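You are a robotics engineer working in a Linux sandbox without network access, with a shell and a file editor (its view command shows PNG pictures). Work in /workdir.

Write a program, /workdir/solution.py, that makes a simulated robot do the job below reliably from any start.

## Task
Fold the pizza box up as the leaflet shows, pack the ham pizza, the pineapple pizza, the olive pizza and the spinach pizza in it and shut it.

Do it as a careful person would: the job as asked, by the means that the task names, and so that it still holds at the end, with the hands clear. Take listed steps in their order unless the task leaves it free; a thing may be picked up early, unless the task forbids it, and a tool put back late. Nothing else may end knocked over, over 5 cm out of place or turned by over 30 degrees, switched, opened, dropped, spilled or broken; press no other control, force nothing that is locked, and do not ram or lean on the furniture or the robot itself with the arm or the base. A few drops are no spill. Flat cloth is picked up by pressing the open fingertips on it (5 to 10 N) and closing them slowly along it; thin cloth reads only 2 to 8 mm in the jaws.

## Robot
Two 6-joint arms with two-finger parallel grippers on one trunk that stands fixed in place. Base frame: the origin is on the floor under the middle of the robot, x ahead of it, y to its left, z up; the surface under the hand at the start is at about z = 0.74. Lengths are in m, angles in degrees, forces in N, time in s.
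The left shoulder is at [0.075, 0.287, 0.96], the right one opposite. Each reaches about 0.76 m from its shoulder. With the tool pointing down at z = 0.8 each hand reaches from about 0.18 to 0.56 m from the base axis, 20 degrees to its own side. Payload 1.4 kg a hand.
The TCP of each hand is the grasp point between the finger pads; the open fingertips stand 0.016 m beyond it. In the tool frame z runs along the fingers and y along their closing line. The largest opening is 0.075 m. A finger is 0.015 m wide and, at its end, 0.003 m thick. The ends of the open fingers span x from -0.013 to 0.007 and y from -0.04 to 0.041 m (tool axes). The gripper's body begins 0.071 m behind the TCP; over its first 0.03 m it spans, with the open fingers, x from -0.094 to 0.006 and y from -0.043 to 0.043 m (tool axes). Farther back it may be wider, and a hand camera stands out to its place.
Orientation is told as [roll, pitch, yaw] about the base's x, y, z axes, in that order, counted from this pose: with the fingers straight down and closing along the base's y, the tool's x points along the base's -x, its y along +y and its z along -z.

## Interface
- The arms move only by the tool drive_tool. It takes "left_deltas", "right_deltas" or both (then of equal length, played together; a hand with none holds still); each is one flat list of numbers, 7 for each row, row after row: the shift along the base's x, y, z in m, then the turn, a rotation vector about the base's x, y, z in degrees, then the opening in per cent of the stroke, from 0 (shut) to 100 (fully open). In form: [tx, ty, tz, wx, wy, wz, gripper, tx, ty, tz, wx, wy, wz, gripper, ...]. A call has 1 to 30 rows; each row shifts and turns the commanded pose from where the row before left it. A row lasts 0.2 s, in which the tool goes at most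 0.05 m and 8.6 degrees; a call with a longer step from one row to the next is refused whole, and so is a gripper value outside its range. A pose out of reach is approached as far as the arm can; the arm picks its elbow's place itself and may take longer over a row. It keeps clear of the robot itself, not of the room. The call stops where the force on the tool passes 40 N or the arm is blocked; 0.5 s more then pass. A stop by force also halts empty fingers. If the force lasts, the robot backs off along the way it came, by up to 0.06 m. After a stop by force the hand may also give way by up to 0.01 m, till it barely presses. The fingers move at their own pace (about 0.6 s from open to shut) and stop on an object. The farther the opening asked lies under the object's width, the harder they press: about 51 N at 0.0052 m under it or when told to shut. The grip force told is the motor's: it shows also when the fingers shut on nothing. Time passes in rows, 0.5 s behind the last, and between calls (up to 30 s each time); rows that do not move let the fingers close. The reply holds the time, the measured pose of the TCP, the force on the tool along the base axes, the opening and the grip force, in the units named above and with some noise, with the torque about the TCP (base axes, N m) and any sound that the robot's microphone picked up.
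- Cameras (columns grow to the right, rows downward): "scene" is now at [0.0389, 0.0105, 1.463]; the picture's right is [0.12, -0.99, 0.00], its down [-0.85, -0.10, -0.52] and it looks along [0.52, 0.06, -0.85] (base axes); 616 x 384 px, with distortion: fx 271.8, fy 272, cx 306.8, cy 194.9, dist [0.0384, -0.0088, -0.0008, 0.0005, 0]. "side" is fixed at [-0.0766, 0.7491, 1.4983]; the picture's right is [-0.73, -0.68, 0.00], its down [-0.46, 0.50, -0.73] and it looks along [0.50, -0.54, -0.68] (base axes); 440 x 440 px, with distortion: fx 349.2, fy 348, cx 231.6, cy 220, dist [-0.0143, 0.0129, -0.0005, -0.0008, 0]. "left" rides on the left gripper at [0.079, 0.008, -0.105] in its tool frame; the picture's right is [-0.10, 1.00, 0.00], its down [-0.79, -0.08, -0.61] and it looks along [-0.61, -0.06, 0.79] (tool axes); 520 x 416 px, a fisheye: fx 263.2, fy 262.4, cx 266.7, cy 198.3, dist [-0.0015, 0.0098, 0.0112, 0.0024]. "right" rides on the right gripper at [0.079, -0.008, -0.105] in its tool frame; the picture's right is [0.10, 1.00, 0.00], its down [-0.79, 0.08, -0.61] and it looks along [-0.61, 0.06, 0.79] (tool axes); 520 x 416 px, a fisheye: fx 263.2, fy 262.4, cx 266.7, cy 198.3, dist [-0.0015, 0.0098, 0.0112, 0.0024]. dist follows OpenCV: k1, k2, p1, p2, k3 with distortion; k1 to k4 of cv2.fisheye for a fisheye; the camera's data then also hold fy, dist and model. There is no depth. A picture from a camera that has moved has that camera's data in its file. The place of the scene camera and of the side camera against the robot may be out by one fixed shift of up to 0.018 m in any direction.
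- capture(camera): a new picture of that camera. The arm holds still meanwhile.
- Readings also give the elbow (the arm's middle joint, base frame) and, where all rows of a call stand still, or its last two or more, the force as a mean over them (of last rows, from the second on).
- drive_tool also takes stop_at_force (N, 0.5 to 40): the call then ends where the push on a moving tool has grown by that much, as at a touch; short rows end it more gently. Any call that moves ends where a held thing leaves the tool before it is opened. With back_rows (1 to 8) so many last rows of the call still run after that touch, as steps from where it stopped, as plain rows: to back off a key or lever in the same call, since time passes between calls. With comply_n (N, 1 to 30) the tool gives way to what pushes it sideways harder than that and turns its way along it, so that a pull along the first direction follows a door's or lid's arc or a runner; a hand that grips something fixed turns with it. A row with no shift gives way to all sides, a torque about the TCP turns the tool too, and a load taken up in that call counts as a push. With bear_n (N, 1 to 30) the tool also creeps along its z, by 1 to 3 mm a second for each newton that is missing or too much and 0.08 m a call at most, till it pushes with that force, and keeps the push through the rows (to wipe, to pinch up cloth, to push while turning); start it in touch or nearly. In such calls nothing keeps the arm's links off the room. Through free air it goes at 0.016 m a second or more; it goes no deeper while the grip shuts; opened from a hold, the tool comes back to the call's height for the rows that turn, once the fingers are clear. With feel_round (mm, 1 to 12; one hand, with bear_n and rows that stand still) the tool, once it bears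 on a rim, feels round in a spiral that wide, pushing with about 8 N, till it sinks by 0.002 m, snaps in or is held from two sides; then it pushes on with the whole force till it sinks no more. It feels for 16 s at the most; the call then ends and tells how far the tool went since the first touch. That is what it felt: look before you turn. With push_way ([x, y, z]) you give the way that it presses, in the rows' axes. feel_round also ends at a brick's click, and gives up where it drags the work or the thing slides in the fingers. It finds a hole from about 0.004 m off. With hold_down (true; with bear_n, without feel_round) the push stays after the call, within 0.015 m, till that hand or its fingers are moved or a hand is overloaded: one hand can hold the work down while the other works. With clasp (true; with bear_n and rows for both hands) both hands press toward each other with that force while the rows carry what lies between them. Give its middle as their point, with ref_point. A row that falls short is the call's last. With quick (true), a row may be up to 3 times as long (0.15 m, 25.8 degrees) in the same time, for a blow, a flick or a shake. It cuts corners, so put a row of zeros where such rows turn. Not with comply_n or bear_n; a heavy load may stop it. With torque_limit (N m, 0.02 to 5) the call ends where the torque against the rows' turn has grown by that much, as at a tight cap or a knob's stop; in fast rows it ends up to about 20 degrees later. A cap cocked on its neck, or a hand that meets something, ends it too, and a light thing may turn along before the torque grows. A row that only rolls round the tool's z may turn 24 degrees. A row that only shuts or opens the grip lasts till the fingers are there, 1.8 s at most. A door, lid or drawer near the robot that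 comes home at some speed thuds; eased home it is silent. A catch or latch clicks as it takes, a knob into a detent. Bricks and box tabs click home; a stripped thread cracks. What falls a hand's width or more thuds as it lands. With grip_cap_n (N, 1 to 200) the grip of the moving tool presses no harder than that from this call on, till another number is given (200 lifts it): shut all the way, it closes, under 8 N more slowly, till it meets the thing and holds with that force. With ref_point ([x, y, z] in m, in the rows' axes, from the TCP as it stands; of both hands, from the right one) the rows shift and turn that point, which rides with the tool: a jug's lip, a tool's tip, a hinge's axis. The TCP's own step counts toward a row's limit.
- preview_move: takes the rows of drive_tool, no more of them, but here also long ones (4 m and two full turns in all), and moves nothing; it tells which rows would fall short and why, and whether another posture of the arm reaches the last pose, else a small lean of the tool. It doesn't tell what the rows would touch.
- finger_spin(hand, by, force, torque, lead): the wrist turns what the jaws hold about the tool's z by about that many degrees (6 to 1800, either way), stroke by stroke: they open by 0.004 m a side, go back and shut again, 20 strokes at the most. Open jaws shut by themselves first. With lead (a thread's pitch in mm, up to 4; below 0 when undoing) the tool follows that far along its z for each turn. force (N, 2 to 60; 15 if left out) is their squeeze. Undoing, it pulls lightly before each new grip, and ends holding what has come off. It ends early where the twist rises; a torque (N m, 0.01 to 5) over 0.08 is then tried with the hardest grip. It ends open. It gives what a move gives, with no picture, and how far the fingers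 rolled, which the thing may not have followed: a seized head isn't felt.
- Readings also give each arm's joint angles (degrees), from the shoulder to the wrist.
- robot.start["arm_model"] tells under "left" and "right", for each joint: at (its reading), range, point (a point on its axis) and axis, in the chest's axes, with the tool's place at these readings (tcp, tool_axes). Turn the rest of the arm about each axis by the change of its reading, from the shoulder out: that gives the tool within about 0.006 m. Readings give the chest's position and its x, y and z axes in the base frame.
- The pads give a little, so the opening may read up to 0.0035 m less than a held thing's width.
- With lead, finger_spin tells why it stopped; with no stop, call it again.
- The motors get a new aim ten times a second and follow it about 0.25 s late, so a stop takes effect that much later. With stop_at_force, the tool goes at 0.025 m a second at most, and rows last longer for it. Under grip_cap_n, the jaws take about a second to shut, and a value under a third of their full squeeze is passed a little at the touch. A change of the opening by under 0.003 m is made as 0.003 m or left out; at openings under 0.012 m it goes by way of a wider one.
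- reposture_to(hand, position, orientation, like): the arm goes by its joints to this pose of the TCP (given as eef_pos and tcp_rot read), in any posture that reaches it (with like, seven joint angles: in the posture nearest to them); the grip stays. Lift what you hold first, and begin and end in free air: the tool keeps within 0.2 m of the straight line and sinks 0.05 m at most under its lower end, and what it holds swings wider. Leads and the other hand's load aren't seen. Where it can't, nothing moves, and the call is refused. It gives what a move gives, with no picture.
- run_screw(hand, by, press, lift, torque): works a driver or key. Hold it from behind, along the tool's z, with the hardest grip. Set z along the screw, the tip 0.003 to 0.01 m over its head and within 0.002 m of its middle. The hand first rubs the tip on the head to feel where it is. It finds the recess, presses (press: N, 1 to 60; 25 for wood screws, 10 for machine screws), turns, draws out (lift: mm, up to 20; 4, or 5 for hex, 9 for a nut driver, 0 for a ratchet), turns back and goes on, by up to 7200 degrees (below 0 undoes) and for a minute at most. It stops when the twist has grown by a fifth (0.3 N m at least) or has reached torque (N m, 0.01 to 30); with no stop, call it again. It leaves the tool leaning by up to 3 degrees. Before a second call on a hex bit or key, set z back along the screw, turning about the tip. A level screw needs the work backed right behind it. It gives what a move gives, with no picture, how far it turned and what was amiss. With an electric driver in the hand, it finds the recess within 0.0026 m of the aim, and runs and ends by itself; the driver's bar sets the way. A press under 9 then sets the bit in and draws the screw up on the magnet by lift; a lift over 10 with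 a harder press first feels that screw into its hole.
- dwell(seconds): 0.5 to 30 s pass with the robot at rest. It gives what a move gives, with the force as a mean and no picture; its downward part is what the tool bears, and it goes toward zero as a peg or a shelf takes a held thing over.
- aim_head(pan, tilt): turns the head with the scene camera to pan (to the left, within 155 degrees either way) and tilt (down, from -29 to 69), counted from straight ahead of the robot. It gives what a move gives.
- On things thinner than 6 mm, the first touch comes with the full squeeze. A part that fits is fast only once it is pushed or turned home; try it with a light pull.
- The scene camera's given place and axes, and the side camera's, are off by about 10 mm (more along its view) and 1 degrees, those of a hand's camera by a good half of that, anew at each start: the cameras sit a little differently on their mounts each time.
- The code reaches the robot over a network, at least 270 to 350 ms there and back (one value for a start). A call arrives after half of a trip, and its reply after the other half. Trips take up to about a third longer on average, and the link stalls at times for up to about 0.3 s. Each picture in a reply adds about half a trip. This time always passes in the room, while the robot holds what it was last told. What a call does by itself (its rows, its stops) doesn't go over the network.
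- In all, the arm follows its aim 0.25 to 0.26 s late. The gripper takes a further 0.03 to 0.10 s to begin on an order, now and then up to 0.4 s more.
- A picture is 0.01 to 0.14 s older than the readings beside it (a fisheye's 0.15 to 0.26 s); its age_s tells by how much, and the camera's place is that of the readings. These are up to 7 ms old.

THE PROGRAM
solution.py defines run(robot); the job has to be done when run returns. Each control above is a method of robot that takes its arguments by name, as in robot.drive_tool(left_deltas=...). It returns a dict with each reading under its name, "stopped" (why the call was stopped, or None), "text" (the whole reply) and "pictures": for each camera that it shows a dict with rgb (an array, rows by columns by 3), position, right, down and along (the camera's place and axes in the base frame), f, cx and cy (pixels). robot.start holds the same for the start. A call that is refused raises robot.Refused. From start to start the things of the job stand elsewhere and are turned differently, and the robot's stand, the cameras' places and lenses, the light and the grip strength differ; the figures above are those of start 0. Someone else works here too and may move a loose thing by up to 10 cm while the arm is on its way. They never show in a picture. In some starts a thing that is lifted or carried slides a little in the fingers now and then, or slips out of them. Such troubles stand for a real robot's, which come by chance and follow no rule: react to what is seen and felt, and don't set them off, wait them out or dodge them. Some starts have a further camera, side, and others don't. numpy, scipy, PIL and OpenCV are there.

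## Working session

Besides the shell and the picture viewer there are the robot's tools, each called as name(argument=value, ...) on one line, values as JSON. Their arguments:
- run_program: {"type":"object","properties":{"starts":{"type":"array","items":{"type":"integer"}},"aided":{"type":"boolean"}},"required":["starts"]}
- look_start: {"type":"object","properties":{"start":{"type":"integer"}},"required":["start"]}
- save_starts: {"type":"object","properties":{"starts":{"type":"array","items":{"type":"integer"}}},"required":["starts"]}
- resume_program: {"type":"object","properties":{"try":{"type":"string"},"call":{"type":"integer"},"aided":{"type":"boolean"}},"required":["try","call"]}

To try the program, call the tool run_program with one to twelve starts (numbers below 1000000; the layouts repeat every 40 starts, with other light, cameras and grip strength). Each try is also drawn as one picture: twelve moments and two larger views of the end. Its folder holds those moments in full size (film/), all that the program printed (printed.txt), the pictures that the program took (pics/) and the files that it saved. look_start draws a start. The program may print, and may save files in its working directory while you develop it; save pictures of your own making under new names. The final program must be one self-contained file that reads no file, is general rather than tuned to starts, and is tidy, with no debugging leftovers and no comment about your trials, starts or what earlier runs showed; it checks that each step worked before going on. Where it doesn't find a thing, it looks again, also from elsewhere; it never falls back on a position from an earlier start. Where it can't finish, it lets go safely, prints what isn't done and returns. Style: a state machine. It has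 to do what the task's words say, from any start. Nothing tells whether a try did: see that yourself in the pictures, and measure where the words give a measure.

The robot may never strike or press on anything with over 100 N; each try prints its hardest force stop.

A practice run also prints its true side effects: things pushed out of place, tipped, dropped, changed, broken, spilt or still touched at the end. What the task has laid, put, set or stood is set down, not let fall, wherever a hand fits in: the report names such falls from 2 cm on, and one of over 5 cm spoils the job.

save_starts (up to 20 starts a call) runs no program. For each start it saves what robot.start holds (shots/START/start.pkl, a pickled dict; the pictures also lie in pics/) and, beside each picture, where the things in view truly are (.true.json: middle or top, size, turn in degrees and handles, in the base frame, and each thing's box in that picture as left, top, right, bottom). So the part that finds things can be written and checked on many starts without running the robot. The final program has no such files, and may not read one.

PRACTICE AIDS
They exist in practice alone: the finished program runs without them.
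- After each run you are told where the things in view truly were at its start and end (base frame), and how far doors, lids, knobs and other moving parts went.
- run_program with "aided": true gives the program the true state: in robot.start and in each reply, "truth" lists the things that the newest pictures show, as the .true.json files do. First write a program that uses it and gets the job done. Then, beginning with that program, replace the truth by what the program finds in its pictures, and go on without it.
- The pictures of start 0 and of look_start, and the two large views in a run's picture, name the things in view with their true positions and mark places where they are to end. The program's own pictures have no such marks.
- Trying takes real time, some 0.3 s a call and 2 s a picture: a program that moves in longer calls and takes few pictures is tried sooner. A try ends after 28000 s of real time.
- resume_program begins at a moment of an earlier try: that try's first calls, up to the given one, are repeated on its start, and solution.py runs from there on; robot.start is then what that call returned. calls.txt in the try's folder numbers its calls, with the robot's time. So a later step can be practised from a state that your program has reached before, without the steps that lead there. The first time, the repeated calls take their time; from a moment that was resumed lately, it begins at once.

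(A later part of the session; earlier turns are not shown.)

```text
  at call 879 ls=87 rs=88 lfe=87 rfe=85 lbe=94 rbe=89 fw=51 wt=36 iw=84 lw=90 rw=96 flap=14
Setback in raising the back wall: stopped in row 13 (left hand): the arm was blocked; the commanded pose is now the measured one
  at call 896 ls=87 rs=88 lfe=87 rfe=85 lbe=94 rbe=89 fw=51 wt=36 iw=84 lw=93 rw=96 flap=14
SKIP BACK_WALL
PACK 2158s [344 142 1] lfe=84 rfe=85 fw=44 wt=36 iw=84 lw=90 rw=96 flap=14
Setback in shutting the lid: the left hand falls short
  at call 998 ls=87 rs=87 lfe=86 rfe=85 lbe=94 rbe=89 fw=44 wt=36 iw=84 lw=90 rw=96 flap=14
Setback in shutting the lid: the lid is not where it should be
  at call 1010 ls=87 rs=87 lfe=86 rfe=85 lbe=94 rbe=89 fw=44 wt=36 iw=84 lw=90 rw=96 flap=14

start 5: the program ran to its end; ended at 2035 s after 911 calls; force stops 1, the hardest at 40 N; side effects: none; picture: runs/072_start5/film.png
truly, at the start (base frame, m): pizza box middle [0.323, 0.174, 0.741], turned -99.0 degrees; ham pizza middle [0.399, -0.183, 0.759], turned -102.0 degrees; pizza box inside top [0.325, 0.173, 0.743], turned -99.0 degrees; pineapple pizza middle [0.418, -0.095, 0.759], turned -32.0 degrees; olive pizza middle [0.311, -0.165, 0.759], turned 38.0 degrees; spinach pizza middle [0.33, -0.077, 0.759], turned 108.0 degrees; small beech board middle [0.365, -0.13, 0.745], turned -102.0 degrees; pizza box back wall middle [0.435, 0.156, 0.741], turned to -0.0 degrees (shut 90.0, open 0.0); pizza box left side middle [0.342, 0.29, 0.741], turned to 0.0 degrees (shut 90.0, open 0.0); pizza box left back ear middle [0.453, 0.272, 0.741], turned to 0.0 degrees (shut 90.0, open 0.0); pizza box right side middle [0.304, 0.057, 0.741], turned to 0.0 degrees (shut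 90.0, open 0.0); pizza box front wall middle [0.211, 0.192, 0.741], turned to -0.0 degrees (shut 90.0, open 0.0); pizza box right back ear middle [0.416, 0.039, 0.741], turned to 0.0 degrees (shut 90.0, open 0.0); pizza box wall top middle [0.184, 0.196, 0.741], turned to -0.0 degrees (shut 90.0, open 0.0); pizza box left front ear middle [0.229, 0.309, 0.741], turned to -0.0 degrees (shut 90.0, open 0.0); pizza box right front ear middle [0.191, 0.076, 0.741], turned to -0.0 degrees (shut 90.0, open 0.0)
truly, at the end (base frame, m): pizza box middle [0.142, 0.13, 0.741], turned -71.0 degrees; ham pizza middle [0.399, -0.183, 0.759], turned -102.0 degrees; pineapple pizza middle [0.418, -0.095, 0.759], turned -32.0 degrees; olive pizza middle [0.311, -0.165, 0.759], turned 38.0 degrees; spinach pizza middle [0.33, -0.077, 0.759], turned 108.0 degrees; pizza box left lid wing middle [0.327, 0.284, 0.76], turned to 100.3 degrees (shut 90.0, open 0.0); pizza box left back ear middle [0.2, 0.221, 0.766], turned to 92.8 degrees (shut 90.0, open 0.0); pizza box left side middle [0.112, 0.22, 0.766], turned to 88.8 degrees (shut 90.0, open 0.0); pizza box lid middle [0.352, 0.201, 0.742], turned to -0.0 degrees (shut 90.0, open 0.0); pizza box lid flap middle [0.435, 0.229, 0.761], turned to 76.2 degrees (shut 90.0, open 0.0); pizza box back wall middle [0.249, 0.167, 0.742], turned to -0.0 degrees (shut 90.0, open 0.0); box leaflet middle [0.597, 0.558, 0.873], turned -100.0 degrees; napkin middle [0.536, -0.398, 0.759], its own corners [[0.519, -0.476, 0.741], [0.457, -0.378, 0.741], [0.627, -0.301, 0.741], [0.66, -0.479, 0.741]], 32% lying open; pizza box left front ear middle [0.04, 0.165, 0.766], turned to 89.6 degrees (shut 90.0, open 0.0); pizza box right back ear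 middle [0.244, 0.093, 0.766], turned to 92.4 degrees (shut 90.0, open 0.0); pizza box right lid wing middle [0.383, 0.116, 0.76], turned to 86.8 degrees (shut 90.0, open 0.0)
truly, parts that move: pizza box back wall turns from 90 (shut) to 0 (open) degrees: -0 at the start, -0.6 to 0.5 on the way, -0 at the end; pizza box left side turns from 90 (shut) to 0 (open) degrees: 0 at the start, 0 to 144.5 on the way, 88.8 at the end; pizza box left back ear turns from 90 (shut) to 0 (open) degrees: 0 at the start, -19.4 to 159 on the way, 92.8 at the end; pizza box right side turns from 90 (shut) to 0 (open) degrees: 0 at the start, 0 to 144.1 on the way, 88.7 at the end; pizza box front wall turns from 90 (shut) to 0 (open) degrees: -0 at the start, -0.2 to 90.6 on the way, 89.5 at the end; pizza box right back ear turns from 90 (shut) to 0 (open) degrees: 0 at the start, -18.6 to 158.4 on the way, 92.4 at the end; pizza box wall top turns from 90 (shut) to 0 (open) degrees: -0 at the start, -0.1 to 81.7 on the way, 80.6 at the end; pizza box left front ear turns from 90 (shut) to 0 (open) degrees: -0 at the start, -19.1 to 145.3 on the way, 89.6 at the end
SURVEY 41s [323 174 -9] 
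Setback in raising the side walls: stopped in row 12 (left hand): the force on the tool passed its limit at 40 N (the readings are from after the stop); the commanded pose is now the measured one
  at call 36 ls=13
SIDES 402s [354 189 -29] ls=85 rs=86 lfe=-6 rfe=-5 lbe=-6 rbe=-6
SECOND_HAND 435s [354 189 -29] 
EARS 861s [453 114 -12] lfe=86 rfe=82 lbe=95 rbe=94
INNER_WALL 1047s [463 120 11] ls=84 lfe=79 iw=88
FRONT_WALL 1135s [433 116 10] rs=84 lfe=84 fw=27
LOCK 1219s [427 117 8] ls=89 rs=89 lfe=90 rfe=90 fw=90 wt=82 iw=97
Setback in folding up the wings and the flap of the lid: the right wing does not stay up
  at call 760 ls=89 rs=89 lfe=90 rfe=90 lbe=93 rbe=93 fw=90 wt=81 iw=98 lw=100 rw=78
LID_EDGES 1914s [142 130 19] lw=100 rw=87 flap=76
Setback in raising the back wall: the left hand falls short
  at call 877 ls=89 rs=89 lfe=90 rfe=90 lbe=93 rbe=92 fw=90 wt=81 iw=98 lw=100 rw=87 flap=76
Setback in raising the back wall: the left hand falls short
  at call 884 ls=89 rs=89 lfe=90 rfe=90 lbe=93 rbe=92 fw=90 wt=81 iw=98 lw=100 rw=87 flap=76
SKIP BACK_WALL
Setback in packing the pizzas: the left hand falls short
  at call 888 ls=89 rs=89 lfe=90 rfe=90 lbe=93 rbe=92 fw=90 wt=81 iw=98 lw=100 rw=87 flap=76
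Setback in packing the pizzas: the left hand falls short
  at call 895 ls=89 rs=89 lfe=90 rfe=90 lbe=93 rbe=92 fw=90 wt=81 iw=98 lw=100 rw=87 flap=76
SKIP PACK
Setback in shutting the lid: the left hand falls short
  at call 899 ls=89 rs=89 lfe=90 rfe=90 lbe=93 rbe=92 fw=90 wt=81 iw=98 lw=100 rw=87 flap=76
Setback in shutting the lid: the left hand falls short
  at call 908 ls=89 rs=89 lfe=90 rfe=90 lbe=93 rbe=92 fw=90 wt=81 iw=98 lw=100 rw=87 flap=76

start 9: the program ran to its end; ended at 2641 s after 1186 calls; force stops 1, the hardest at 40 N; side effects: none; picture: runs/072_start9/film.png
truly, at the start (base frame, m): pizza box middle [0.292, 0.205, 0.741], turned -104.0 degrees; ham pizza middle [0.495, -0.084, 0.759], turned 3.0 degrees; pizza box inside top [0.294, 0.205, 0.743], turned -104.0 degrees; pineapple pizza middle [0.405, -0.09, 0.759], turned 73.0 degrees; olive pizza middle [0.501, -0.174, 0.759], turned 143.0 degrees; spinach pizza middle [0.411, -0.18, 0.759], turned -147.0 degrees; pizza box right side middle [0.264, 0.09, 0.741], turned to 0.0 degrees (shut 90.0, open 0.0); pizza box back wall middle [0.402, 0.178, 0.741], turned to -0.0 degrees (shut 90.0, open 0.0); pizza box front wall middle [0.182, 0.232, 0.741], turned to -0.0 degrees (shut 90.0, open 0.0); small beech board middle [0.453, -0.132, 0.745], turned 3.0 degrees; pizza box right back ear middle [0.374, 0.064, 0.741], turned to 0.0 degrees (shut 90.0, open 0.0); pizza box wall top middle [0.156, 0.238, 0.741], turned to -0.0 degrees (shut 90.0, open 0.0); pizza box right front ear middle [0.153, 0.118, 0.741], turned to -0.0 degrees (shut 90.0, open 0.0); pizza box left side middle [0.32, 0.32, 0.741], turned to 0.0 degrees (shut 90.0, open 0.0); pizza box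 inner wall middle [0.129, 0.245, 0.741], turned to -0.0 degrees (shut 90.0, open 0.0); pizza box left back ear middle [0.43, 0.293, 0.741], turned to 0.0 degrees (shut 90.0, open 0.0)
truly, at the end (base frame, m): pizza box middle [0.329, 0.101, 0.741], turned -81.0 degrees; ham pizza middle [0.294, 0.137, 0.752], turned 34.0 degrees; pizza box inside top [0.331, 0.101, 0.743], turned -81.0 degrees; pineapple pizza middle [0.363, 0.143, 0.752], turned 82.0 degrees; olive pizza middle [0.302, 0.063, 0.752], turned 172.0 degrees; spinach pizza middle [0.372, 0.076, 0.752], turned -137.0 degrees; pizza box left side middle [0.314, 0.195, 0.766], turned to 86.0 degrees (shut 90.0, open 0.0); pizza box left front ear middle [0.232, 0.153, 0.768], turned to 85.4 degrees (shut 90.0, open 0.0); napkin middle [0.536, -0.398, 0.759], its own corners [[0.519, -0.476, 0.741], [0.457, -0.378, 0.741], [0.627, -0.301, 0.741], [0.66, -0.479, 0.741]], 32% lying open; pizza box left back ear middle [0.402, 0.182, 0.767], turned to 93.0 degrees (shut 90.0, open 0.0); box leaflet middle [0.628, 0.532, 0.873], turned -98.0 degrees; pizza box left lid wing middle [0.537, 0.225, 0.76], turned to 87.1 degrees (shut 90.0, open 0.0); pizza box inner wall middle [0.202, 0.08, 0.783], turned to 90.1 degrees (shut 90.0, open 0.0)
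truly, parts that move: pizza box right side turns from 90 (shut) to 0 (open) degrees: 0 at the start, 0 to 144.3 on the way, 85.3 at the end; pizza box back wall turns from 90 (shut) to 0 (open) degrees: -0 at the start, -0.9 to 0.3 on the way, 0 at the end; pizza box front wall turns from 90 (shut) to 0 (open) degrees: -0 at the start, -0.6 to 69.2 on the way, 20.9 at the end; pizza box right back ear turns from 90 (shut) to 0 (open) degrees: 0 at the start, -19.1 to 155.2 on the way, 90.4 at the end; pizza box wall top turns from 90 (shut) to 0 (open) degrees: -0 at the start, -0.1 to 20 on the way, 6.4 at the end; pizza box right front ear turns from 90 (shut) to 0 (open) degrees: -0 at the start, -18.7 to 140 on the way, 81.6 at the end; pizza box left side turns from 90 (shut) to 0 (open) degrees: 0 at the start, 0 to 143.9 on the way, 86 at the end; pizza box inner wall turns from 90 (shut) to 0 (open) degrees: -0 at the start, -0.1 to 154.9 on the way, 90.1 at the end
SURVEY 43s [292 205 -14] 
Setback in raising the side walls: stopped in row 19 (left hand): the force on the tool passed its limit at 40 N (the readings are from after the stop); the commanded pose is now the measured one
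  at call 48 ls=51
SIDES 487s [310 198 -14] ls=85 rs=86 lfe=-6 rfe=-6 lbe=-6 rbe=-6
SECOND_HAND 536s [311 143 -10] 
EARS 943s [445 135 -2] lfe=87 rfe=83 lbe=95 rbe=92
Setback in creasing the inner wall: the inner wall does not stay up
  at call 522 ls=82 rs=86 lfe=79 rfe=82 lbe=94 rbe=91 wt=6 iw=30
INNER_WALL 1294s [448 116 9] lfe=82 wt=8 iw=93
FRONT_WALL 1360s [457 116 9] fw=22
Setback in locking the inner wall over the ears: the inner wall has not rolled over
  at call 632 ls=92 rs=92 lfe=106 rfe=104 lbe=94 rbe=91 fw=68 wt=8 iw=112
Setback in locking the inner wall over the ears: the inner wall has not rolled over
  at call 665 ls=92 rs=92 lfe=101 rfe=104 lbe=94 rbe=91 fw=69 wt=8 iw=112
SKIP LOCK
Setback in folding up the wings and the flap of the lid: the left hand falls short
  at call 776 ls=86 rs=86 lfe=87 rfe=84 lbe=94 rbe=91 fw=43 wt=9 iw=110 lw=96
Setback in folding up the wings and the flap of the lid: the flap does not stay up
  at call 1011 ls=85 rs=85 lfe=86 rfe=82 lbe=93 rbe=90 fw=43 wt=9 iw=111 lw=95 rw=94 flap=11
SKIP LID_EDGES
Setback in raising the back wall: the back wall has not risen
  at call 1043 ls=86 rs=85 lfe=86 rfe=82 lbe=93 rbe=90 fw=21 wt=6 iw=92 lw=87 rw=94 flap=11
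Setback in raising the back wall: the back wall has not risen
  at call 1066 ls=86 rs=85 lfe=86 rfe=82 lbe=93 rbe=90 fw=21 wt=6 iw=92 lw=87 rw=94 flap=11
SKIP BACK_WALL
PACK 2507s [330 99 10] lfe=85 lw=87 rw=94 flap=11
Setback in shutting the lid: the lid is not where it should be
  at call 1172 ls=86 rs=85 lfe=85 rfe=82 lbe=93 rbe=90 fw=21 wt=6 iw=90 lw=87 rw=94 flap=7
Setback in shutting the lid: the lid is not where it should be
  at call 1183 ls=86 rs=85 lfe=85 rfe=82 lbe=93 rbe=90 fw=21 wt=6 iw=90 lw=87 rw=94 flap=7

start 13: the program ran to its end; ended at 1678 s after 736 calls; force stops 3, the hardest at 55 N; side effects: none; picture: runs/072_start13/film.png
truly, at the start (base frame, m): pizza box middle [0.342, 0.167, 0.741], turned -100.0 degrees; ham pizza middle [0.433, -0.068, 0.759], turned -16.0 degrees; pizza box inside top [0.343, 0.167, 0.743], turned -100.0 degrees; pineapple pizza middle [0.347, -0.044, 0.759], turned 54.0 degrees; olive pizza middle [0.409, -0.154, 0.759], turned 124.0 degrees; spinach pizza middle [0.323, -0.13, 0.759], turned -166.0 degrees; pizza box right side middle [0.321, 0.051, 0.741], turned to 0.0 degrees (shut 90.0, open 0.0); small beech board middle [0.378, -0.099, 0.745], turned -16.0 degrees; pizza box front wall middle [0.23, 0.188, 0.741], turned to -0.0 degrees (shut 90.0, open 0.0); pizza box right front ear middle [0.207, 0.072, 0.741], turned to -0.0 degrees (shut 90.0, open 0.0); pizza box back wall middle [0.453, 0.147, 0.741], turned to -0.0 degrees (shut 90.0, open 0.0); pizza box right back ear middle [0.431, 0.031, 0.741], turned to 0.0 degrees (shut 90.0, open 0.0); pizza box wall top middle [0.203, 0.192, 0.741], turned to -0.0 degrees (shut 90.0, open 0.0); pizza box inner wall middle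 [0.177, 0.197, 0.741], turned to 0.0 degrees (shut 90.0, open 0.0); pizza box left side middle [0.363, 0.283, 0.741], turned to 0.0 degrees (shut 90.0, open 0.0); pizza box left front ear middle [0.25, 0.304, 0.741], turned to -0.0 degrees (shut 90.0, open 0.0)
truly, at the end (base frame, m): pizza box middle [0.203, 0.242, 0.742], turned -79.0 degrees; ham pizza middle [0.432, -0.071, 0.759], turned -14.0 degrees; pizza box inside top [0.205, 0.242, 0.743], turned -79.0 degrees; pineapple pizza middle [0.345, -0.049, 0.759], turned 56.0 degrees; olive pizza middle [0.411, -0.158, 0.759], turned 126.0 degrees; spinach pizza middle [0.323, -0.135, 0.759], turned -164.0 degrees; pizza box left back ear middle [0.296, 0.358, 0.765], turned to 0.3 degrees (shut 90.0, open 0.0); pizza box left side middle [0.185, 0.337, 0.765], turned to 82.1 degrees (shut 90.0, open 0.0); pizza box left lid wing middle [0.407, 0.369, 0.76], turned to 97.4 degrees (shut 90.0, open 0.0); pizza box back wall middle [0.315, 0.263, 0.742], turned to -0.0 degrees (shut 90.0, open 0.0); pizza box left front ear middle [0.072, 0.315, 0.765], turned to 0.4 degrees (shut 90.0, open 0.0); pizza box lid middle [0.421, 0.283, 0.741], turned to 0.0 degrees (shut 90.0, open 0.0); napkin middle [0.536, -0.398, 0.759], its own corners [[0.519, -0.476, 0.741], [0.457, -0.378, 0.741], [0.627, -0.301, 0.741], [0.66, -0.479, 0.741]], 32% lying open; pizza box front wall middle [0.092, 0.22, 0.741], turned to -0.0 degrees (shut 90.0, open 0.0); pizza box inner wall middle [0.058, 0.214, 0.765], turned to 75.4 degrees (shut 90.0, open 0.0); pizza box right lid wing middle [0.441, 0.196, 0.76], turned to 90.5 degrees (shut 90.0, open 0.0)
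truly, parts that move: pizza box right side turns from 90 (shut) to 0 (open) degrees: 0 at the start, 0 to 36 on the way, 7.6 at the end; pizza box front wall turns from 90 (shut) to 0 (open) degrees: -0 at the start, -1 to 1.1 on the way, -0 at the end; pizza box right front ear turns from 90 (shut) to 0 (open) degrees: -0 at the start, -0 to 0.1 on the way, 0.1 at the end; pizza box back wall turns from 90 (shut) to 0 (open) degrees: -0 at the start, -1.2 to 0.3 on the way, -0 at the end; pizza box right back ear turns from 90 (shut) to 0 (open) degrees: 0 at the start, -0.4 to 0.1 on the way, -0.1 at the end; pizza box wall top turns from 90 (shut) to 0 (open) degrees: -0 at the start, -0 to 17.6 on the way, 4.6 at the end; pizza box inner wall turns from 90 (shut) to 0 (open) degrees: 0 at the start, 0 to 154.8 on the way, 75.4 at the end; pizza box left side turns from 90 (shut) to 0 (open) degrees: 0 at the start, 0 to 141.5 on the way, 82.1 at the end
SURVEY 44s [342 167 -10] 
Setback in raising the side walls: stopped in row 12 (left hand): the force on the tool passed its limit at 40 N (the readings are from after the stop); the commanded pose is now the measured one
  at call 96 ls=83 rs=13
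Setback in raising the side walls: stopped in row 13 (left hand): the force on the tool passed its limit at 40 N (the readings are from after the stop); the commanded pose is now the measured one
  at call 120 ls=83 rs=36
SKIP SIDES
SECOND_HAND 294s [353 200 -29] ls=83 rs=14
Setback in folding the ears in: the right back ear does not stay in
  at call 197 ls=83 rs=7
Setback in folding the ears in: the right back ear does not stay in
  at call 266 ls=83 rs=7
SKIP EARS
INNER_WALL 789s [448 167 -3] rs=7 wt=7 iw=93
FRONT_WALL 898s [400 168 -2] wt=4 iw=75
Setback in locking the inner wall over the ears: stopped in row 4 (left hand): the force on the tool passed its limit at 55 N (the readings are from after the stop); the commanded pose is now the measured one
  at call 443 ls=83 rs=7 wt=4 iw=75
Setback in locking the inner wall over the ears: stopped in row 7 (right hand): the arm was blocked (hand on something outside); the commanded pose is now the measured one
  at call 471 ls=83 rs=7 wt=4 iw=75
SKIP LOCK
Setback in folding up the wings and the flap of the lid: the right wing does not stay up
  at call 679 ls=82 rs=8 wt=4 iw=75 lw=97 rw=90
Setback in folding up the wings and the flap of the lid: the box is not where it should be
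  at call 691 ls=82 rs=8 wt=4 iw=75 lw=97 rw=90
SKIP LID_EDGES
Setback in raising the back wall: the left hand falls short
  at call 695 ls=82 rs=8 wt=5 iw=75 lw=97 rw=90
Setback in raising the back wall: the box is not where it should be
  at call 707 ls=82 rs=8 wt=5 iw=75 lw=97 rw=90
SKIP BACK_WALL
Setback in packing the pizzas: the left hand falls short
  at call 711 ls=82 rs=8 wt=5 iw=75 lw=97 rw=90
Setback in packing the pizzas: the left hand falls short
  at call 718 ls=82 rs=8 wt=5 iw=75 lw=97 rw=90
SKIP PACK
Setback in shutting the lid: the left hand falls short
  at call 722 ls=82 rs=8 wt=5 iw=75 lw=97 rw=90
Setback in shutting the lid: the lid is not where it should be
  at call 733 ls=82 rs=8 wt=5 iw=75 lw=97 rw=90

start 21: the program ran to its end; ended at 2133 s after 975 calls; force stops 0; side effects: none; picture: runs/072_start21/film.png
truly, at the start (base frame, m): pizza box middle [0.322, 0.116, 0.741], turned -98.0 degrees; ham pizza middle [0.356, -0.146, 0.759], turned 121.0 degrees; pizza box inside top [0.324, 0.115, 0.743], turned -98.0 degrees; pineapple pizza middle [0.402, -0.224, 0.759], turned -169.0 degrees; olive pizza middle [0.434, -0.1, 0.759], turned -99.0 degrees; spinach pizza middle [0.48, -0.178, 0.759], turned -29.0 degrees; small beech board middle [0.418, -0.162, 0.745], turned 121.0 degrees; pizza box right side middle [0.306, -0.001, 0.741], turned to 0.0 degrees (shut 90.0, open 0.0); pizza box front wall middle [0.21, 0.131, 0.741], turned to -0.0 degrees (shut 90.0, open 0.0); pizza box back wall middle [0.434, 0.1, 0.741], turned to -0.0 degrees (shut 90.0, open 0.0); pizza box left side middle [0.339, 0.233, 0.741], turned to 0.0 degrees (shut 90.0, open 0.0); pizza box wall top middle [0.183, 0.135, 0.741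], turned to -0.0 degrees (shut 90.0, open 0.0); pizza box right front ear middle [0.192, 0.015, 0.741], turned to -0.0 degrees (shut 90.0, open 0.0); pizza box right back ear middle [0.417, -0.017, 0.741], turned to 0.0 degrees (shut 90.0, open 0.0); pizza box inner wall middle [0.156, 0.139, 0.741], turned to -0.0 degrees (shut 90.0, open 0.0); pizza box left front ear middle [0.225, 0.248, 0.741], turned to -0.0 degrees (shut 90.0, open 0.0)
truly, at the end (base frame, m): pizza box middle [0.145, 0.14, 0.741], turned -74.0 degrees; ham pizza middle [0.359, -0.148, 0.759], turned 119.0 degrees; pineapple pizza middle [0.403, -0.226, 0.759], turned -171.0 degrees; olive pizza middle [0.436, -0.103, 0.759], turned -100.0 degrees; spinach pizza middle [0.48, -0.181, 0.759], turned -30.0 degrees; pizza box left lid wing middle [0.338, 0.284, 0.76], turned to 101.3 degrees (shut 90.0, open 0.0); pizza box left back ear middle [0.208, 0.228, 0.766], turned to 93.6 degrees (shut 90.0, open 0.0); box leaflet middle [0.538, 0.554, 0.873], turned -81.0 degrees; pizza box left side middle [0.12, 0.231, 0.766], turned to 88.8 degrees (shut 90.0, open 0.0); napkin middle [0.536, -0.448, 0.759], its own corners [[0.519, -0.526, 0.741], [0.457, -0.428, 0.741], [0.627, -0.351, 0.741], [0.66, -0.529, 0.741]], 32% lying open; pizza box lid middle [0.358, 0.2, 0.742], turned to 0.0 degrees (shut 90.0, open 0.0); pizza box back wall middle [0.254, 0.171, 0.742], turned to -0.0 degrees (shut 90.0, open 0.0); pizza box lid flap middle [0.437, 0.222, 0.761], turned to 94.9 degrees (shut 90.0, open 0.0); pizza box left front ear middle [0.045, 0.18, 0.766], turned to 89.6 degrees (shut 90.0, open 0.0); small beech board middle [0.419, -0.165, 0.745], turned 119.0 degrees; pizza box right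 back ear middle [0.245, 0.098, 0.766], turned to 91.6 degrees (shut 90.0, open 0.0)
truly, parts that move: pizza box right side turns from 90 (shut) to 0 (open) degrees: 0 at the start, 0 to 144.4 on the way, 88.7 at the end; pizza box front wall turns from 90 (shut) to 0 (open) degrees: -0 at the start, -0.8 to 90.5 on the way, 89.5 at the end; pizza box back wall turns from 90 (shut) to 0 (open) degrees: -0 at the start, -0.5 to 0.3 on the way, -0 at the end; pizza box left side turns from 90 (shut) to 0 (open) degrees: 0 at the start, 0 to 143.5 on the way, 88.8 at the end; pizza box wall top turns from 90 (shut) to 0 (open) degrees: -0 at the start, -0.1 to 81.3 on the way, 79.2 at the end; pizza box right front ear turns from 90 (shut) to 0 (open) degrees: -0 at the start, -18.9 to 139.7 on the way, 89.6 at the end; pizza box right back ear turns from 90 (shut) to 0 (open) degrees: 0 at the start, -19.2 to 156.3 on the way, 91.6 at the end; pizza box inner wall turns from 90 (shut) to 0 (open) degrees: -0 at the start, -0 to 154.9 on the way, 99.8 at the end
SURVEY 43s [322 116 -8] 
Setback in raising the side walls: the right side does not stay up
  at call 194 ls=85 rs=13 lfe=-4 lbe=-5
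SIDES 576s [350 170 -6] ls=84 rs=86 lfe=-4 rfe=-6 lbe=-5 rbe=-6
SECOND_HAND 625s [337 141 -19] 
EARS 975s [433 136 -1] lfe=85 rfe=83 lbe=95 rbe=93
INNER_WALL 1170s [452 130 13] ls=82 lfe=81 wt=4 iw=93
FRONT_WALL 1319s [451 131 13] rs=82 lfe=85 fw=33
LOCK 1405s [439 124 12] ls=89 rs=89 lfe=90 rfe=90 fw=90 wt=81 iw=98
LID_EDGES 2019s [145 140 16] wt=79 iw=100 lw=101 rw=82 flap=95
Setback in raising the back wall: the left hand falls short
  at call 937 ls=89 rs=89 lfe=90 rfe=90 lbe=94 rbe=92 fw=90 wt=79 iw=100 lw=101 rw=82 flap=95
Setback in raising the back wall: the box is not where it should be
  at call 949 ls=89 rs=89 lfe=90 rfe=90 lbe=94 rbe=92 fw=90 wt=79 iw=100 lw=101 rw=82 flap=95
SKIP BACK_WALL
Setback in packing the pizzas: the left hand falls short
  at call 952 ls=89 rs=89 lfe=90 rfe=90 lbe=94 rbe=92 fw=90 wt=79 iw=100 lw=101 rw=82 flap=95
Setback in packing the pizzas: the left hand falls short
  at call 959 ls=89 rs=89 lfe=90 rfe=90 lbe=94 rbe=92 fw=90 wt=79 iw=100 lw=101 rw=82 flap=95
SKIP PACK
Setback in shutting the lid: the left hand falls short
  at call 963 ls=89 rs=89 lfe=90 rfe=90 lbe=94 rbe=92 fw=90 wt=79 iw=100 lw=101 rw=82 flap=95
Setback in shutting the lid: the left hand falls short
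  at call 972 ls=89 rs=89 lfe=90 rfe=90 lbe=94 rbe=92 fw=90 wt=79 iw=100 lw=101 rw=82 flap=95

start 30: the program ran to its end; ended at 2797 s after 1292 calls; force stops 5, the hardest at 56 N; side effects: mini pizza2 broken; mini pizza4 broken; picture: runs/072_start30/film.png
truly, at the start (base frame, m): pizza box middle [0.286, 0.196, 0.741], turned -111.0 degrees; ham pizza middle [0.323, -0.194, 0.759], turned -167.0 degrees; pizza box inside top [0.287, 0.196, 0.743], turned -111.0 degrees; pineapple pizza middle [0.41, -0.173, 0.759], turned -97.0 degrees; olive pizza middle [0.302, -0.106, 0.759], turned -27.0 degrees; spinach pizza middle [0.39, -0.086, 0.759], turned 43.0 degrees; small beech board middle [0.356, -0.14, 0.745], turned -167.0 degrees; pizza box right side middle [0.244, 0.086, 0.741], turned to 0.0 degrees (shut 90.0, open 0.0); pizza box right back ear middle [0.35, 0.046, 0.741], turned to 0.0 degrees (shut 90.0, open 0.0); pizza box right front ear middle [0.137, 0.126, 0.741], turned to -0.0 degrees (shut 90.0, open 0.0); pizza box back wall middle [0.392, 0.156, 0.741], turned to -0.0 degrees (shut 90.0, open 0.0); pizza box front wall middle [0.18, 0.236, 0.741], turned to -0.0 degrees (shut 90.0, open 0.0); pizza box wall top middle [0.154, 0.246, 0.741], turned to -0.0 degrees (shut 90.0, open 0.0); pizza box right lid wing middle [0.458, 0.016, 0.741], turned to 0.0 degrees (shut 90.0, open 0.0); pizza box inner wall middle [0.129, 0.255, 0.741], turned to -0.0 degrees (shut 90.0, open 0.0); napkin middle [0.536, -0.398, 0.759], its own corners [[0.519, -0.476, 0.741], [0.457, -0.378, 0.741], [0.627, -0.301, 0.741], [0.66, -0.479, 0.741]], 32% lying open
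truly, at the end (base frame, m): pizza box middle [0.321, 0.078, 0.741], turned -71.0 degrees; ham pizza middle [0.301, 0.033, 0.752], turned -149.0 degrees; pizza box inside top [0.323, 0.078, 0.743], turned -71.0 degrees; pineapple pizza middle [0.364, 0.05, 0.752], turned -81.0 degrees; olive pizza middle [0.276, 0.103, 0.752], turned -13.0 degrees; spinach pizza middle [0.346, 0.126, 0.752], turned 60.0 degrees; box leaflet middle [0.531, 0.554, 0.873], turned -100.0 degrees; pizza box left side middle [0.29, 0.168, 0.766], turned to 86.1 degrees (shut 90.0, open 0.0); napkin middle [0.536, -0.398, 0.759], its own corners [[0.519, -0.476, 0.741], [0.457, -0.378, 0.741], [0.627, -0.301, 0.741], [0.66, -0.479, 0.741]], 32% lying open; pizza box left back ear middle [0.378, 0.17, 0.767], turned to 94.3 degrees (shut 90.0, open 0.0); pizza box left front ear middle [0.181, 0.134, 0.765], turned to -5.3 degrees (shut 90.0, open 0.0); pizza box left lid wing middle [0.505, 0.235, 0.76], turned to 91.1 degrees (shut 90.0, open 0.0); small beech board middle [0.357, -0.14, 0.745], turned -167.0 degrees
truly, parts that move: pizza box right side turns from 90 (shut) to 0 (open) degrees: 0 at the start, 0 to 143.2 on the way, 74.1 at the end; pizza box right back ear turns from 90 (shut) to 0 (open) degrees: 0 at the start, -16.1 to 155.3 on the way, 90.2 at the end; pizza box right front ear turns from 90 (shut) to 0 (open) degrees: -0 at the start, -15 to 1.6 on the way, 0.1 at the end; pizza box back wall turns from 90 (shut) to 0 (open) degrees: -0 at the start, -1.9 to 0.5 on the way, 0 at the end; pizza box front wall turns from 90 (shut) to 0 (open) degrees: -0 at the start, -3.2 to 2.1 on the way, 0.3 at the end; pizza box wall top turns from 90 (shut) to 0 (open)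 degrees: -0 at the start, -3.7 to 14.4 on the way, 2.5 at the end; pizza box right lid wing turns from 90 (shut) to 0 (open) degrees: 0 at the start, 0 to 163.4 on the way, 96.5 at the end; pizza box inner wall turns from 90 (shut) to 0 (open) degrees: -0 at the start, -0.1 to 142 on the way, 39.2 at the end
sured one
  at call 175 ls=85 lfe=-4 lbe=-5
SIDES 660s [357 181 -21] ls=85 rs=85 lfe=-5 lbe=-5 rbe=-3
SECOND_HAND 711s [364 177 -30] 
Setback in folding the ears in: stopped in row 5 (right hand): the force on the tool passed its limit at 40 N (the readings are from after the stop); the commanded pose is now the measured one
  at call 438 ls=86 rs=83 lfe=-5 lbe=96 rbe=91
Setback in folding the ears in: the right front ear does not stay in
  at call 495 ls=86 rs=86 lfe=-5 lbe=96 rbe=91
SKIP EARS
INNER_WALL 1299s [449 134 8] lbe=95 rbe=91 wt=2 iw=81
Setback in raising the front wall: the front wall does not stay up
  at call 681 ls=86 rs=85 lfe=-5 lbe=95 rbe=91 iw=23
Setback in raising the front wall: the front wall does not stay up
  at call 808 ls=86 rs=85 lfe=-5 lbe=95 rbe=91 iw=23
SKIP FRONT_WALL
Setback in locking the inner wall over the ears: stopped in row 5 (left hand): the force on the tool passed its limit at 44 N (the readings are from after the stop); the commanded pose is now the measured one
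  at call 822 ls=86 rs=74 lfe=-5 lbe=95 rbe=91
Setback in locking the inner wall over the ears: stopped in row 5 (left hand): the force on the tool passed its limit at 56 N (the readings are from after the stop); the commanded pose is now the measured one
  at call 841 ls=86 rs=74 lfe=-5 lbe=95 rbe=91 iw=24
SKIP LOCK
Setback in folding up the wings and the flap of the lid: stopped in row 18 (left hand): the arm was blocked; the commanded pose is now the measured one
  at call 990 ls=86 rs=74 lfe=-5 lbe=95 rbe=90 wt=3 iw=41 lw=95 rw=33
Setback in folding up the wings and the flap of the lid: stopped in row 2 (left hand): the force on the tool passed its limit at 40 N (the readings are from after the stop); the commanded pose is now the measured one
  at call 1118 ls=86 rs=74 lfe=-5 lbe=94 rbe=90 wt=3 iw=47 lw=94 rw=96 flap=32
SKIP LID_EDGES
Setback in raising the back wall: the back wall has not risen
  at call 1151 ls=86 rs=74 lfe=-5 lbe=94 rbe=90 wt=3 iw=40 lw=92 rw=96 flap=32
Setback in raising the back wall: the back wall has not risen
  at call 1174 ls=86 rs=74 lfe=-5 lbe=94 rbe=90 wt=3 iw=40 lw=91 rw=96 flap=32
SKIP BACK_WALL
PACK 2699s [348 107 10] rs=74 iw=39 lw=91 rw=96 flap=32
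Setback in shutting the lid: the left hand falls short
  at call 1277 ls=86 rs=74 lfe=-5 lbe=94 rbe=90 wt=2 iw=39 lw=91 rw=96 flap=32
Setback in shutting the lid: the lid is not where it should be
  at call 1289 ls=86 rs=74 lfe=-5 lbe=94 rbe=90 wt=2 iw=39 lw=91 rw=96 flap=32

start 37: the program ran to its end; ended at 2299 s after 1033 calls; force stops 1, the hardest at 40 N; side effects: none; picture: runs/072_start37/film.png
truly, at the start (base frame, m): pizza box middle [0.376, 0.083, 0.741], turned -99.0 degrees; ham pizza middle [0.378, -0.239, 0.759], turned -173.0 degrees; pizza box inside top [0.378, 0.083, 0.743], turned -99.0 degrees; pineapple pizza middle [0.467, -0.228, 0.759], turned -103.0 degrees; olive pizza middle [0.366, -0.15, 0.759], turned -33.0 degrees; spinach pizza middle [0.456, -0.138, 0.759], turned 37.0 degrees; pizza box front wall middle [0.264, 0.1, 0.741], turned to -0.0 degrees (shut 90.0, open 0.0); pizza box wall top middle [0.237, 0.104, 0.741], turned to -0.0 degrees (shut 90.0, open 0.0); pizza box inner wall middle [0.21, 0.108, 0.741], turned to 0.0 degrees (shut 90.0, open 0.0); pizza box right front ear middle [0.245, -0.017, 0.741], turned to -0.0 degrees (shut 90.0, open 0.0); small beech board middle [0.417, -0.189, 0.745], turned -173.0 degrees; pizza box right side middle [0.358, -0.034, 0.741], turned to 0.0 degrees (shut 90.0, open 0.0); pizza box left front ear middle [0.28, 0.217, 0.741], turned to -0.0 degrees (shut 90.0, open 0.0); pizza box left side middle [0.394, 0.2, 0.741], turned to 0.0 degrees (shut 90.0, open 0.0); pizza box back wall middle [0.488, 0.066, 0.741], turned to -0.0 degrees (shut 90.0, open 0.0); pizza box right back ear middle [0.47, -0.051, 0.741], turned to 0.0 degrees (shut 90.0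, open 0.0)
truly, at the end (base frame, m): pizza box middle [0.27, 0.024, 0.741], turned -80.0 degrees; ham pizza middle [0.313, -0.001, 0.752], turned -164.0 degrees; pizza box inside top [0.271, 0.024, 0.743], turned -80.0 degrees; pineapple pizza middle [0.246, -0.018, 0.752], turned -74.0 degrees; olive pizza middle [0.3, 0.066, 0.752], turned -24.0 degrees; spinach pizza middle [0.233, 0.052, 0.752], turned 67.0 degrees; box leaflet middle [0.537, 0.469, 0.873], turned -97.0 degrees; napkin middle [0.536, -0.498, 0.759], its own corners [[0.519, -0.576, 0.741], [0.457, -0.478, 0.741], [0.627, -0.401, 0.741], [0.66, -0.579, 0.741]], 32% lying open; small beech board middle [0.416, -0.2, 0.745], turned -173.0 degrees; pizza box left side middle [0.253, 0.117, 0.766], turned to 90.0 degrees (shut 90.0, open 0.0); pizza box left back ear middle [0.34, 0.105, 0.765], turned to 95.0 degrees (shut 90.0, open 0.0); pizza box right side middle [0.286, -0.069, 0.766], turned to 88.8 degrees (shut 90.0, open 0.0)
truly, parts that move: pizza box front wall turns from 90 (shut) to 0 (open) degrees: -0 at the start, -0.8 to 90.6 on the way, 89.5 at the end; pizza box wall top turns from 90 (shut) to 0 (open) degrees: -0 at the start, -0.1 to 83.3 on the way, 82 at the end; pizza box inner wall turns from 90 (shut) to 0 (open) degrees: 0 at the start, 0 to 154.9 on the way, 97 at the end; pizza box right front ear turns from 90 (shut) to 0 (open) degrees: -0 at the start, -17.2 to 140.3 on the way, 89.6 at the end; pizza box right side turns from 90 (shut) to 0 (open) degrees: 0 at the start, 0 to 143.7 on the way, 88.8 at the end; pizza box left front ear turns from 90 (shut) to 0 (open) degrees: -0 at the start, -20.2 to 143.4 on the way, 89.6 at the end; pizza box left side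 turns from 90 (shut) to 0 (open) degrees: 0 at the start, 0 to 144.7 on the way, 90 at the end; pizza box back wall turns from 90 (shut) to 0 (open) degrees: -0 at the start, -1.2 to 1.3 on the way, 0 at the end
SURVEY 46s [376 83 -9] 
SIDES 502s [331 128 -11] ls=85 rs=86 lfe=-6 rfe=-4 lbe=-7 rbe=-5
SECOND_HAND 553s [315 104 -11] 
EARS 921s [463 37 -9] lfe=85 rfe=83 lbe=96 rbe=92
INNER_WALL 1141s [438 87 10] lfe=82 wt=4 iw=93
FRONT_WALL 1255s [430 88 9] ls=84 lfe=83 fw=26
Setback in locking the inner wall over the ears: stopped in row 5 (left hand): the force on the tool passed its limit at 40 N (the readings are from after the stop); the commanded pose is now the measured one
  at call 580 ls=89 rs=89 lfe=90 rfe=90 lbe=96 rbe=92 fw=90 wt=37 iw=128
LOCK 1424s [416 98 5] ls=89 rs=89 lfe=90 rfe=90 fw=89 wt=83 iw=96
Setback in folding up the wings and the flap of the lid: the right wing does not stay up
  at call 845 ls=89 rs=89 lfe=90 rfe=90 lbe=95 rbe=91 fw=89 wt=83 iw=96 lw=84 rw=3
Setback in folding up the wings and the flap of the lid: the box is not where it should be
  at call 857 ls=89 rs=89 lfe=90 rfe=90 lbe=95 rbe=91 fw=89 wt=83 iw=96 lw=84 rw=3
SKIP LID_EDGES
Setback in raising the back wall: the back wall has not risen
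  at call 889 ls=90 rs=89 lfe=90 rfe=90 lbe=95 rbe=91 fw=89 wt=82 iw=97 lw=80 rw=3
Setback in raising the back wall: the back wall has not risen
  at call 912 ls=90 rs=89 lfe=90 rfe=90 lbe=95 rbe=91 fw=89 wt=82 iw=97 lw=82 rw=3
SKIP BACK_WALL
PACK 2192s [322 88 0] lw=82 rw=3
Setback in shutting the lid: the left hand falls short
  at call 1019 ls=90 rs=89 lfe=90 rfe=90 lbe=95 rbe=91 fw=90 wt=82 iw=97 lw=82 rw=3
Setback in shutting the lid: the lid is not where it should be
  at call 1030 ls=90 rs=89 lfe=90 rfe=90 lbe=95 rbe=91 fw=90 wt=82 iw=97 lw=82 rw=3
```

```bash
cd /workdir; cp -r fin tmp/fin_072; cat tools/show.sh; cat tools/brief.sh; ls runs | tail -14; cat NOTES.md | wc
```

```text
#!/bin/bash
# show.sh RUN FROM TO [go]
awk -v a=$2 -v b=$3 '$1>=a && $1<=b' /workdir/runs/$1/dev.txt | if [ -z "$4" ]; then grep -v " go "; else cat; fi | sed 's/SEE [0-9]*/SEE/; s/ [0-9.]*s$//; s/  */ /g; s/(the readings.*//; s/the force on the tool passed its limit at//' | cut -c1-120
#!/bin/bash
# brief.sh RUN : log without travel lines
grep -v " go \|LEVEL" /workdir/runs/$1/dev.txt | sed 's/SEE [0-9]*/SEE/; s/ [0-9.]*s$//; s/  */ /g' | cut -c1-${2:-110}
071_start7
071_start9
072_start0
072_start13
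072_start18
072_start2
072_start21
072_start26
072_start30
072_start33
072_start37
072_start5
072_start7
072_start9
     49    1457    9283
```

```bash
cd /workdir && for s in 7 21; do echo == $s; tools/show.sh 072_start$s 55 135 | cut -c1-100; done
```

```text
== 7
55 SEE left left side sh 0.90 0.96 a=28 err [ 1.8 1.4 -0.8] lfe+9
57 do L[-7 73 45] e[0 -1 0] F[-1 0 -3] w75/0 | 
58 do L[-11 73 9] e[-3 -1 1] F[-1 1 -2] w75/0 | 
59 do L[-9 68 3] e[-2 -1 0] F[-1 -4 -14] w74/0 | 
60 do L[-9 68 3] e[-2 -1 0] F[1 -6 -29] w63/10 | ls=51
61 do L[-11 76 3] e[-2 1 0] F[1 -7 -25] w51/7 | 295 241 -6 ls=68
64 do L[-11 91 13] e[-2 4 10] F[-1 -3 -25] w32/16 | 295 229 -5 ls=80
65 do L[2 94 89] e[11 3 -1] F[1 1 3] w73/0 | 295 225 -5 ls=45
71 SEE left left side sh 0.88 1.00 a=43 err [ 1.5 0.6 -0.9] lfe+5
73 do L[-8 68 53] e[0 -1 -2] F[0 -2 -2] w73/0 | 
74 do L[-12 71 9] e[-4 2 1] F[0 -1 -3] w73/0 | 
75 do L[-9 65 3] e[-1 1 0] F[0 -3 -12] w73/0 | 
76 !! stopped in row 3 (left hand):  40 N 
76 SETBACK
77 do L[2 95 99] e[11 3 0] F[0 -1 2] w75/0 | 296 223 -5 
81 SEE scene sh 0.97 err [ 2.2 1.8 -0.6] lfe+5
82 CHECKPOINT SIDES
82 ARRANGE Flap left side 0 room 27
88 SEE left left side sh 0.89 0.95 a=46 err [ 1.1 2.1 -0.8] lfe+6
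90 do L[-9 68 56] e[-1 -2 -1] F[-1 2 -2] w75/0 | 
91 do L[-12 71 8] e[-4 1 0] F[0 -2 -3] w75/0 | 
92 do L[-9 67 3] e[-1 0 0] F[-2 -3 -12] w75/0 | 
93 do L[-9 67 3] e[-1 1 0] F[3 -7 -23] w46/0 | ls=80
94 do L[-9 66 3] e[-1 0 0] F[3 -8 -25] w33/0 | ls=108
97 do L[-9 74 10] e[-1 9 7] F[4 -8 -18] w3/20 | ls=143 lfe=-16 lbe=-16
98 do L[2 72 93] e[12 2 3] F[1 1 2] w74/0 | 297 219 -5 ls=85 lfe=-4 lbe=-4
104 SEE left left side sh 0.87 0.87 a=85 err [ 0.8 2.6 -0.6] lfe+10 lbe+8
105 CHECKPOINT SIDES
105 ARRANGE Flap right side 2 room 47
111 SEE left right side sh 0.91 0.97 a=3 err [ 0.6 2.1 -0.3] rs+3 lfe+11 lbe+8
113 do L[15 -80 23] e[0 1 -1] F[0 -2 -2] w74/0 | 
114 do L[15 -82 9] e[0 -1 1] F[0 0 -4] w74/0 | 
115 do L[17 -102 5] e[2 -4 6] F[-1 2 -6] w74/0 | 
116 do L[18 -102 4] e[3 -4 1] F[-2 4 -20] w74/0 | 
116 LEVEL 2.4 0.45
117 do L[19 -79 4] e[5 -7 1] F[-1 2 -16] w12/0 | 297 215 -5 
118 do L[22 -80 90] e[8 -7 0] F[0 -1 3] w75/0 | 
124 SEE left right side sh 0.92 0.95 a=2 err [ 2.1 2. -0.2] lfe+11 lbe+8
126 do L[15 -78 19] e[-1 2 -5] F[0 0 -2] w75/0 | 
127 do L[13 -79 9] e[-4 2 1] F[4 -3 -2] w75/0 | 
128 do L[17 -101 5] e[0 -3 6] F[0 1 -5] w75/0 | 
129 do L[17 -101 3] e[2 -3 1] F[-2 4 -18] w75/0 | 299 216 -5 
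129 LEVEL 2.4 0.61
130 do L[19 -76 4] e[3 -3 1] F[-2 4 -18] w40/0 | 299 213 -5 
131 do L[22 -82 92] e[8 -7 2] F[0 0 2] w74/0 | 300 215 -4 
== 21
55 SEE left left side sh 0.95 0.95 a=26 err [-0.7 -1.6 0.3] lfe+6
57 do L[-13 72 41] e[-2 1 -2] F[0 1 -2] w73/0 | 
58 do L[-13 72 8] e[-2 1 0] F[0 1 -3] w73/0 | 
59 do L[-5 65 3] e[6 -1 0] F[2 -3 -12] w73/0 | 
60 do L[-6 65 3] e[5 -1 0] F[3 -7 -26] w51/8 | ls=83
61 do L[1 64 94] e[11 -2 4] F[1 1 3] w74/0 | ls=41
67 SEE left left side sh 0.94 0.92 a=40 err [-1. -1.5 0.3] lfe+10
69 do L[-13 65 52] e[-2 -2 -2] F[0 1 -2] w74/0 | 
70 do L[-15 68 7] e[-4 1 -1] F[0 2 -2] w74/0 | 
71 do L[-10 64 3] e[1 3 0] F[4 -4 -13] w73/0 | 
72 do L[-10 63 3] e[1 3 0] F[3 -7 -25] w46/0 | ls=82
73 do L[-10 62 3] e[1 1 0] F[3 -8 -25] w34/0 | ls=108
76 do L[-10 73 10] e[1 12 7] F[3 -8 -20] w2/24 | ls=144 lfe=-17 lbe=-17
77 do L[2 62 92] e[11 1 2] F[1 1 2] w73/0 | ls=85 lfe=-4 lbe=-5
83 SEE left left side sh 0.89 0.75 a=85 err [-0.2 -1.9 -0.7] lfe+15 lbe+5 lw+3
84 CHECKPOINT SIDES
84 ARRANGE Flap right side 2 room 19
90 SEE left right side sh 0.91 0.97 a=2 err [ 0.4 -3.1 -0.7] lfe+18 lbe+5 lw+3
92 do L[16 -86 22] e[1 0 -2] F[-3 1 -2] w73/0 | 
93 do L[15 -86 11] e[0 0 3] F[-1 0 -3] w73/0 | 
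94 do L[18 -107 5] e[3 -4 6] F[-3 2 -6] w73/0 | 
95 do L[18 -106 3] e[4 -3 0] F[-2 7 -20] w73/0 | 
95 LEVEL 2.4 0.43
96 do L[19 -82 2] e[4 -3 -1] F[-1 3 -19] w32/0 | 322 110 -7 
97 do L[21 -87 90] e[7 -7 0] F[-1 -1 2] w73/0 | 
103 SEE left right side sh 0.92 0.97 a=1 err [ 2. -2.6 -0.1] lfe+18 lbe+6 lw+3
105 do L[17 -84 22] e[0 1 -2] F[-1 0 -1] w73/0 | 
106 do L[19 -86 12] e[2 -1 4] F[-1 0 -2] w73/0 | 
107 do L[18 -105 4] e[1 -3 5] F[-4 4 -4] w73/0 | 
108 do L[19 -103 2] e[3 -1 -1] F[-2 6 -20] w73/0 | 
108 LEVEL 2.4 0.54
109 do L[19 -80 2] e[3 -2 -1] F[-1 -1 -17] w31/0 | 
110 do L[21 -87 89] e[7 -7 -1] F[0 -2 3] w73/0 | 
116 SEE left right side sh 0.91 0.97 a=3 err [ 2.5 -2.1 -0.6] lfe+19 lbe+6 lw+3
118 do L[15 -83 22] e[-2 2 -2] F[2 -4 -2] w73/0 | 
119 do L[17 -85 9] e[0 0 1] F[1 -2 -2] w73/0 | 
120 do L[20 -107 4] e[4 -5 5] F[1 1 -4] w73/0 | 
121 do L[22 -105 1] e[5 -3 -1] F[0 3 -18] w73/0 | 
121 LEVEL 2.4 0.38
122 do L[22 -82 1] e[6 -3 -2] F[-3 5 -19] w35/0 | 
123 do L[25 -84 90] e[8 -5 0] F[1 -1 2] w75/0 | 
129 SEE left right side sh 0.93 0.97 a=2 err [ 3.4 -1.7 -0.4] lfe+20 lbe+6 lw+3
131 do L[19 -82 22] e[1 2 -2] F[-1 -2 -2] w75/0 | 
132 do L[19 -84 11] e[1 0 3] F[-2 -1 -2] w75/0 | 
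133 do L[18 -103 3] e[1 -2 4] F[0 2 -2] w75/0 | 
134 do L[19 -102 1] e[3 0 -1] F[3 1 -18] w75/0 | 324 109 -6 
134 LEVEL 2.4 0.63
135 do L[20 -79 0] e[3 -1 -3] F[-2 4 -20] w39/0 | 323 107 -5 
```

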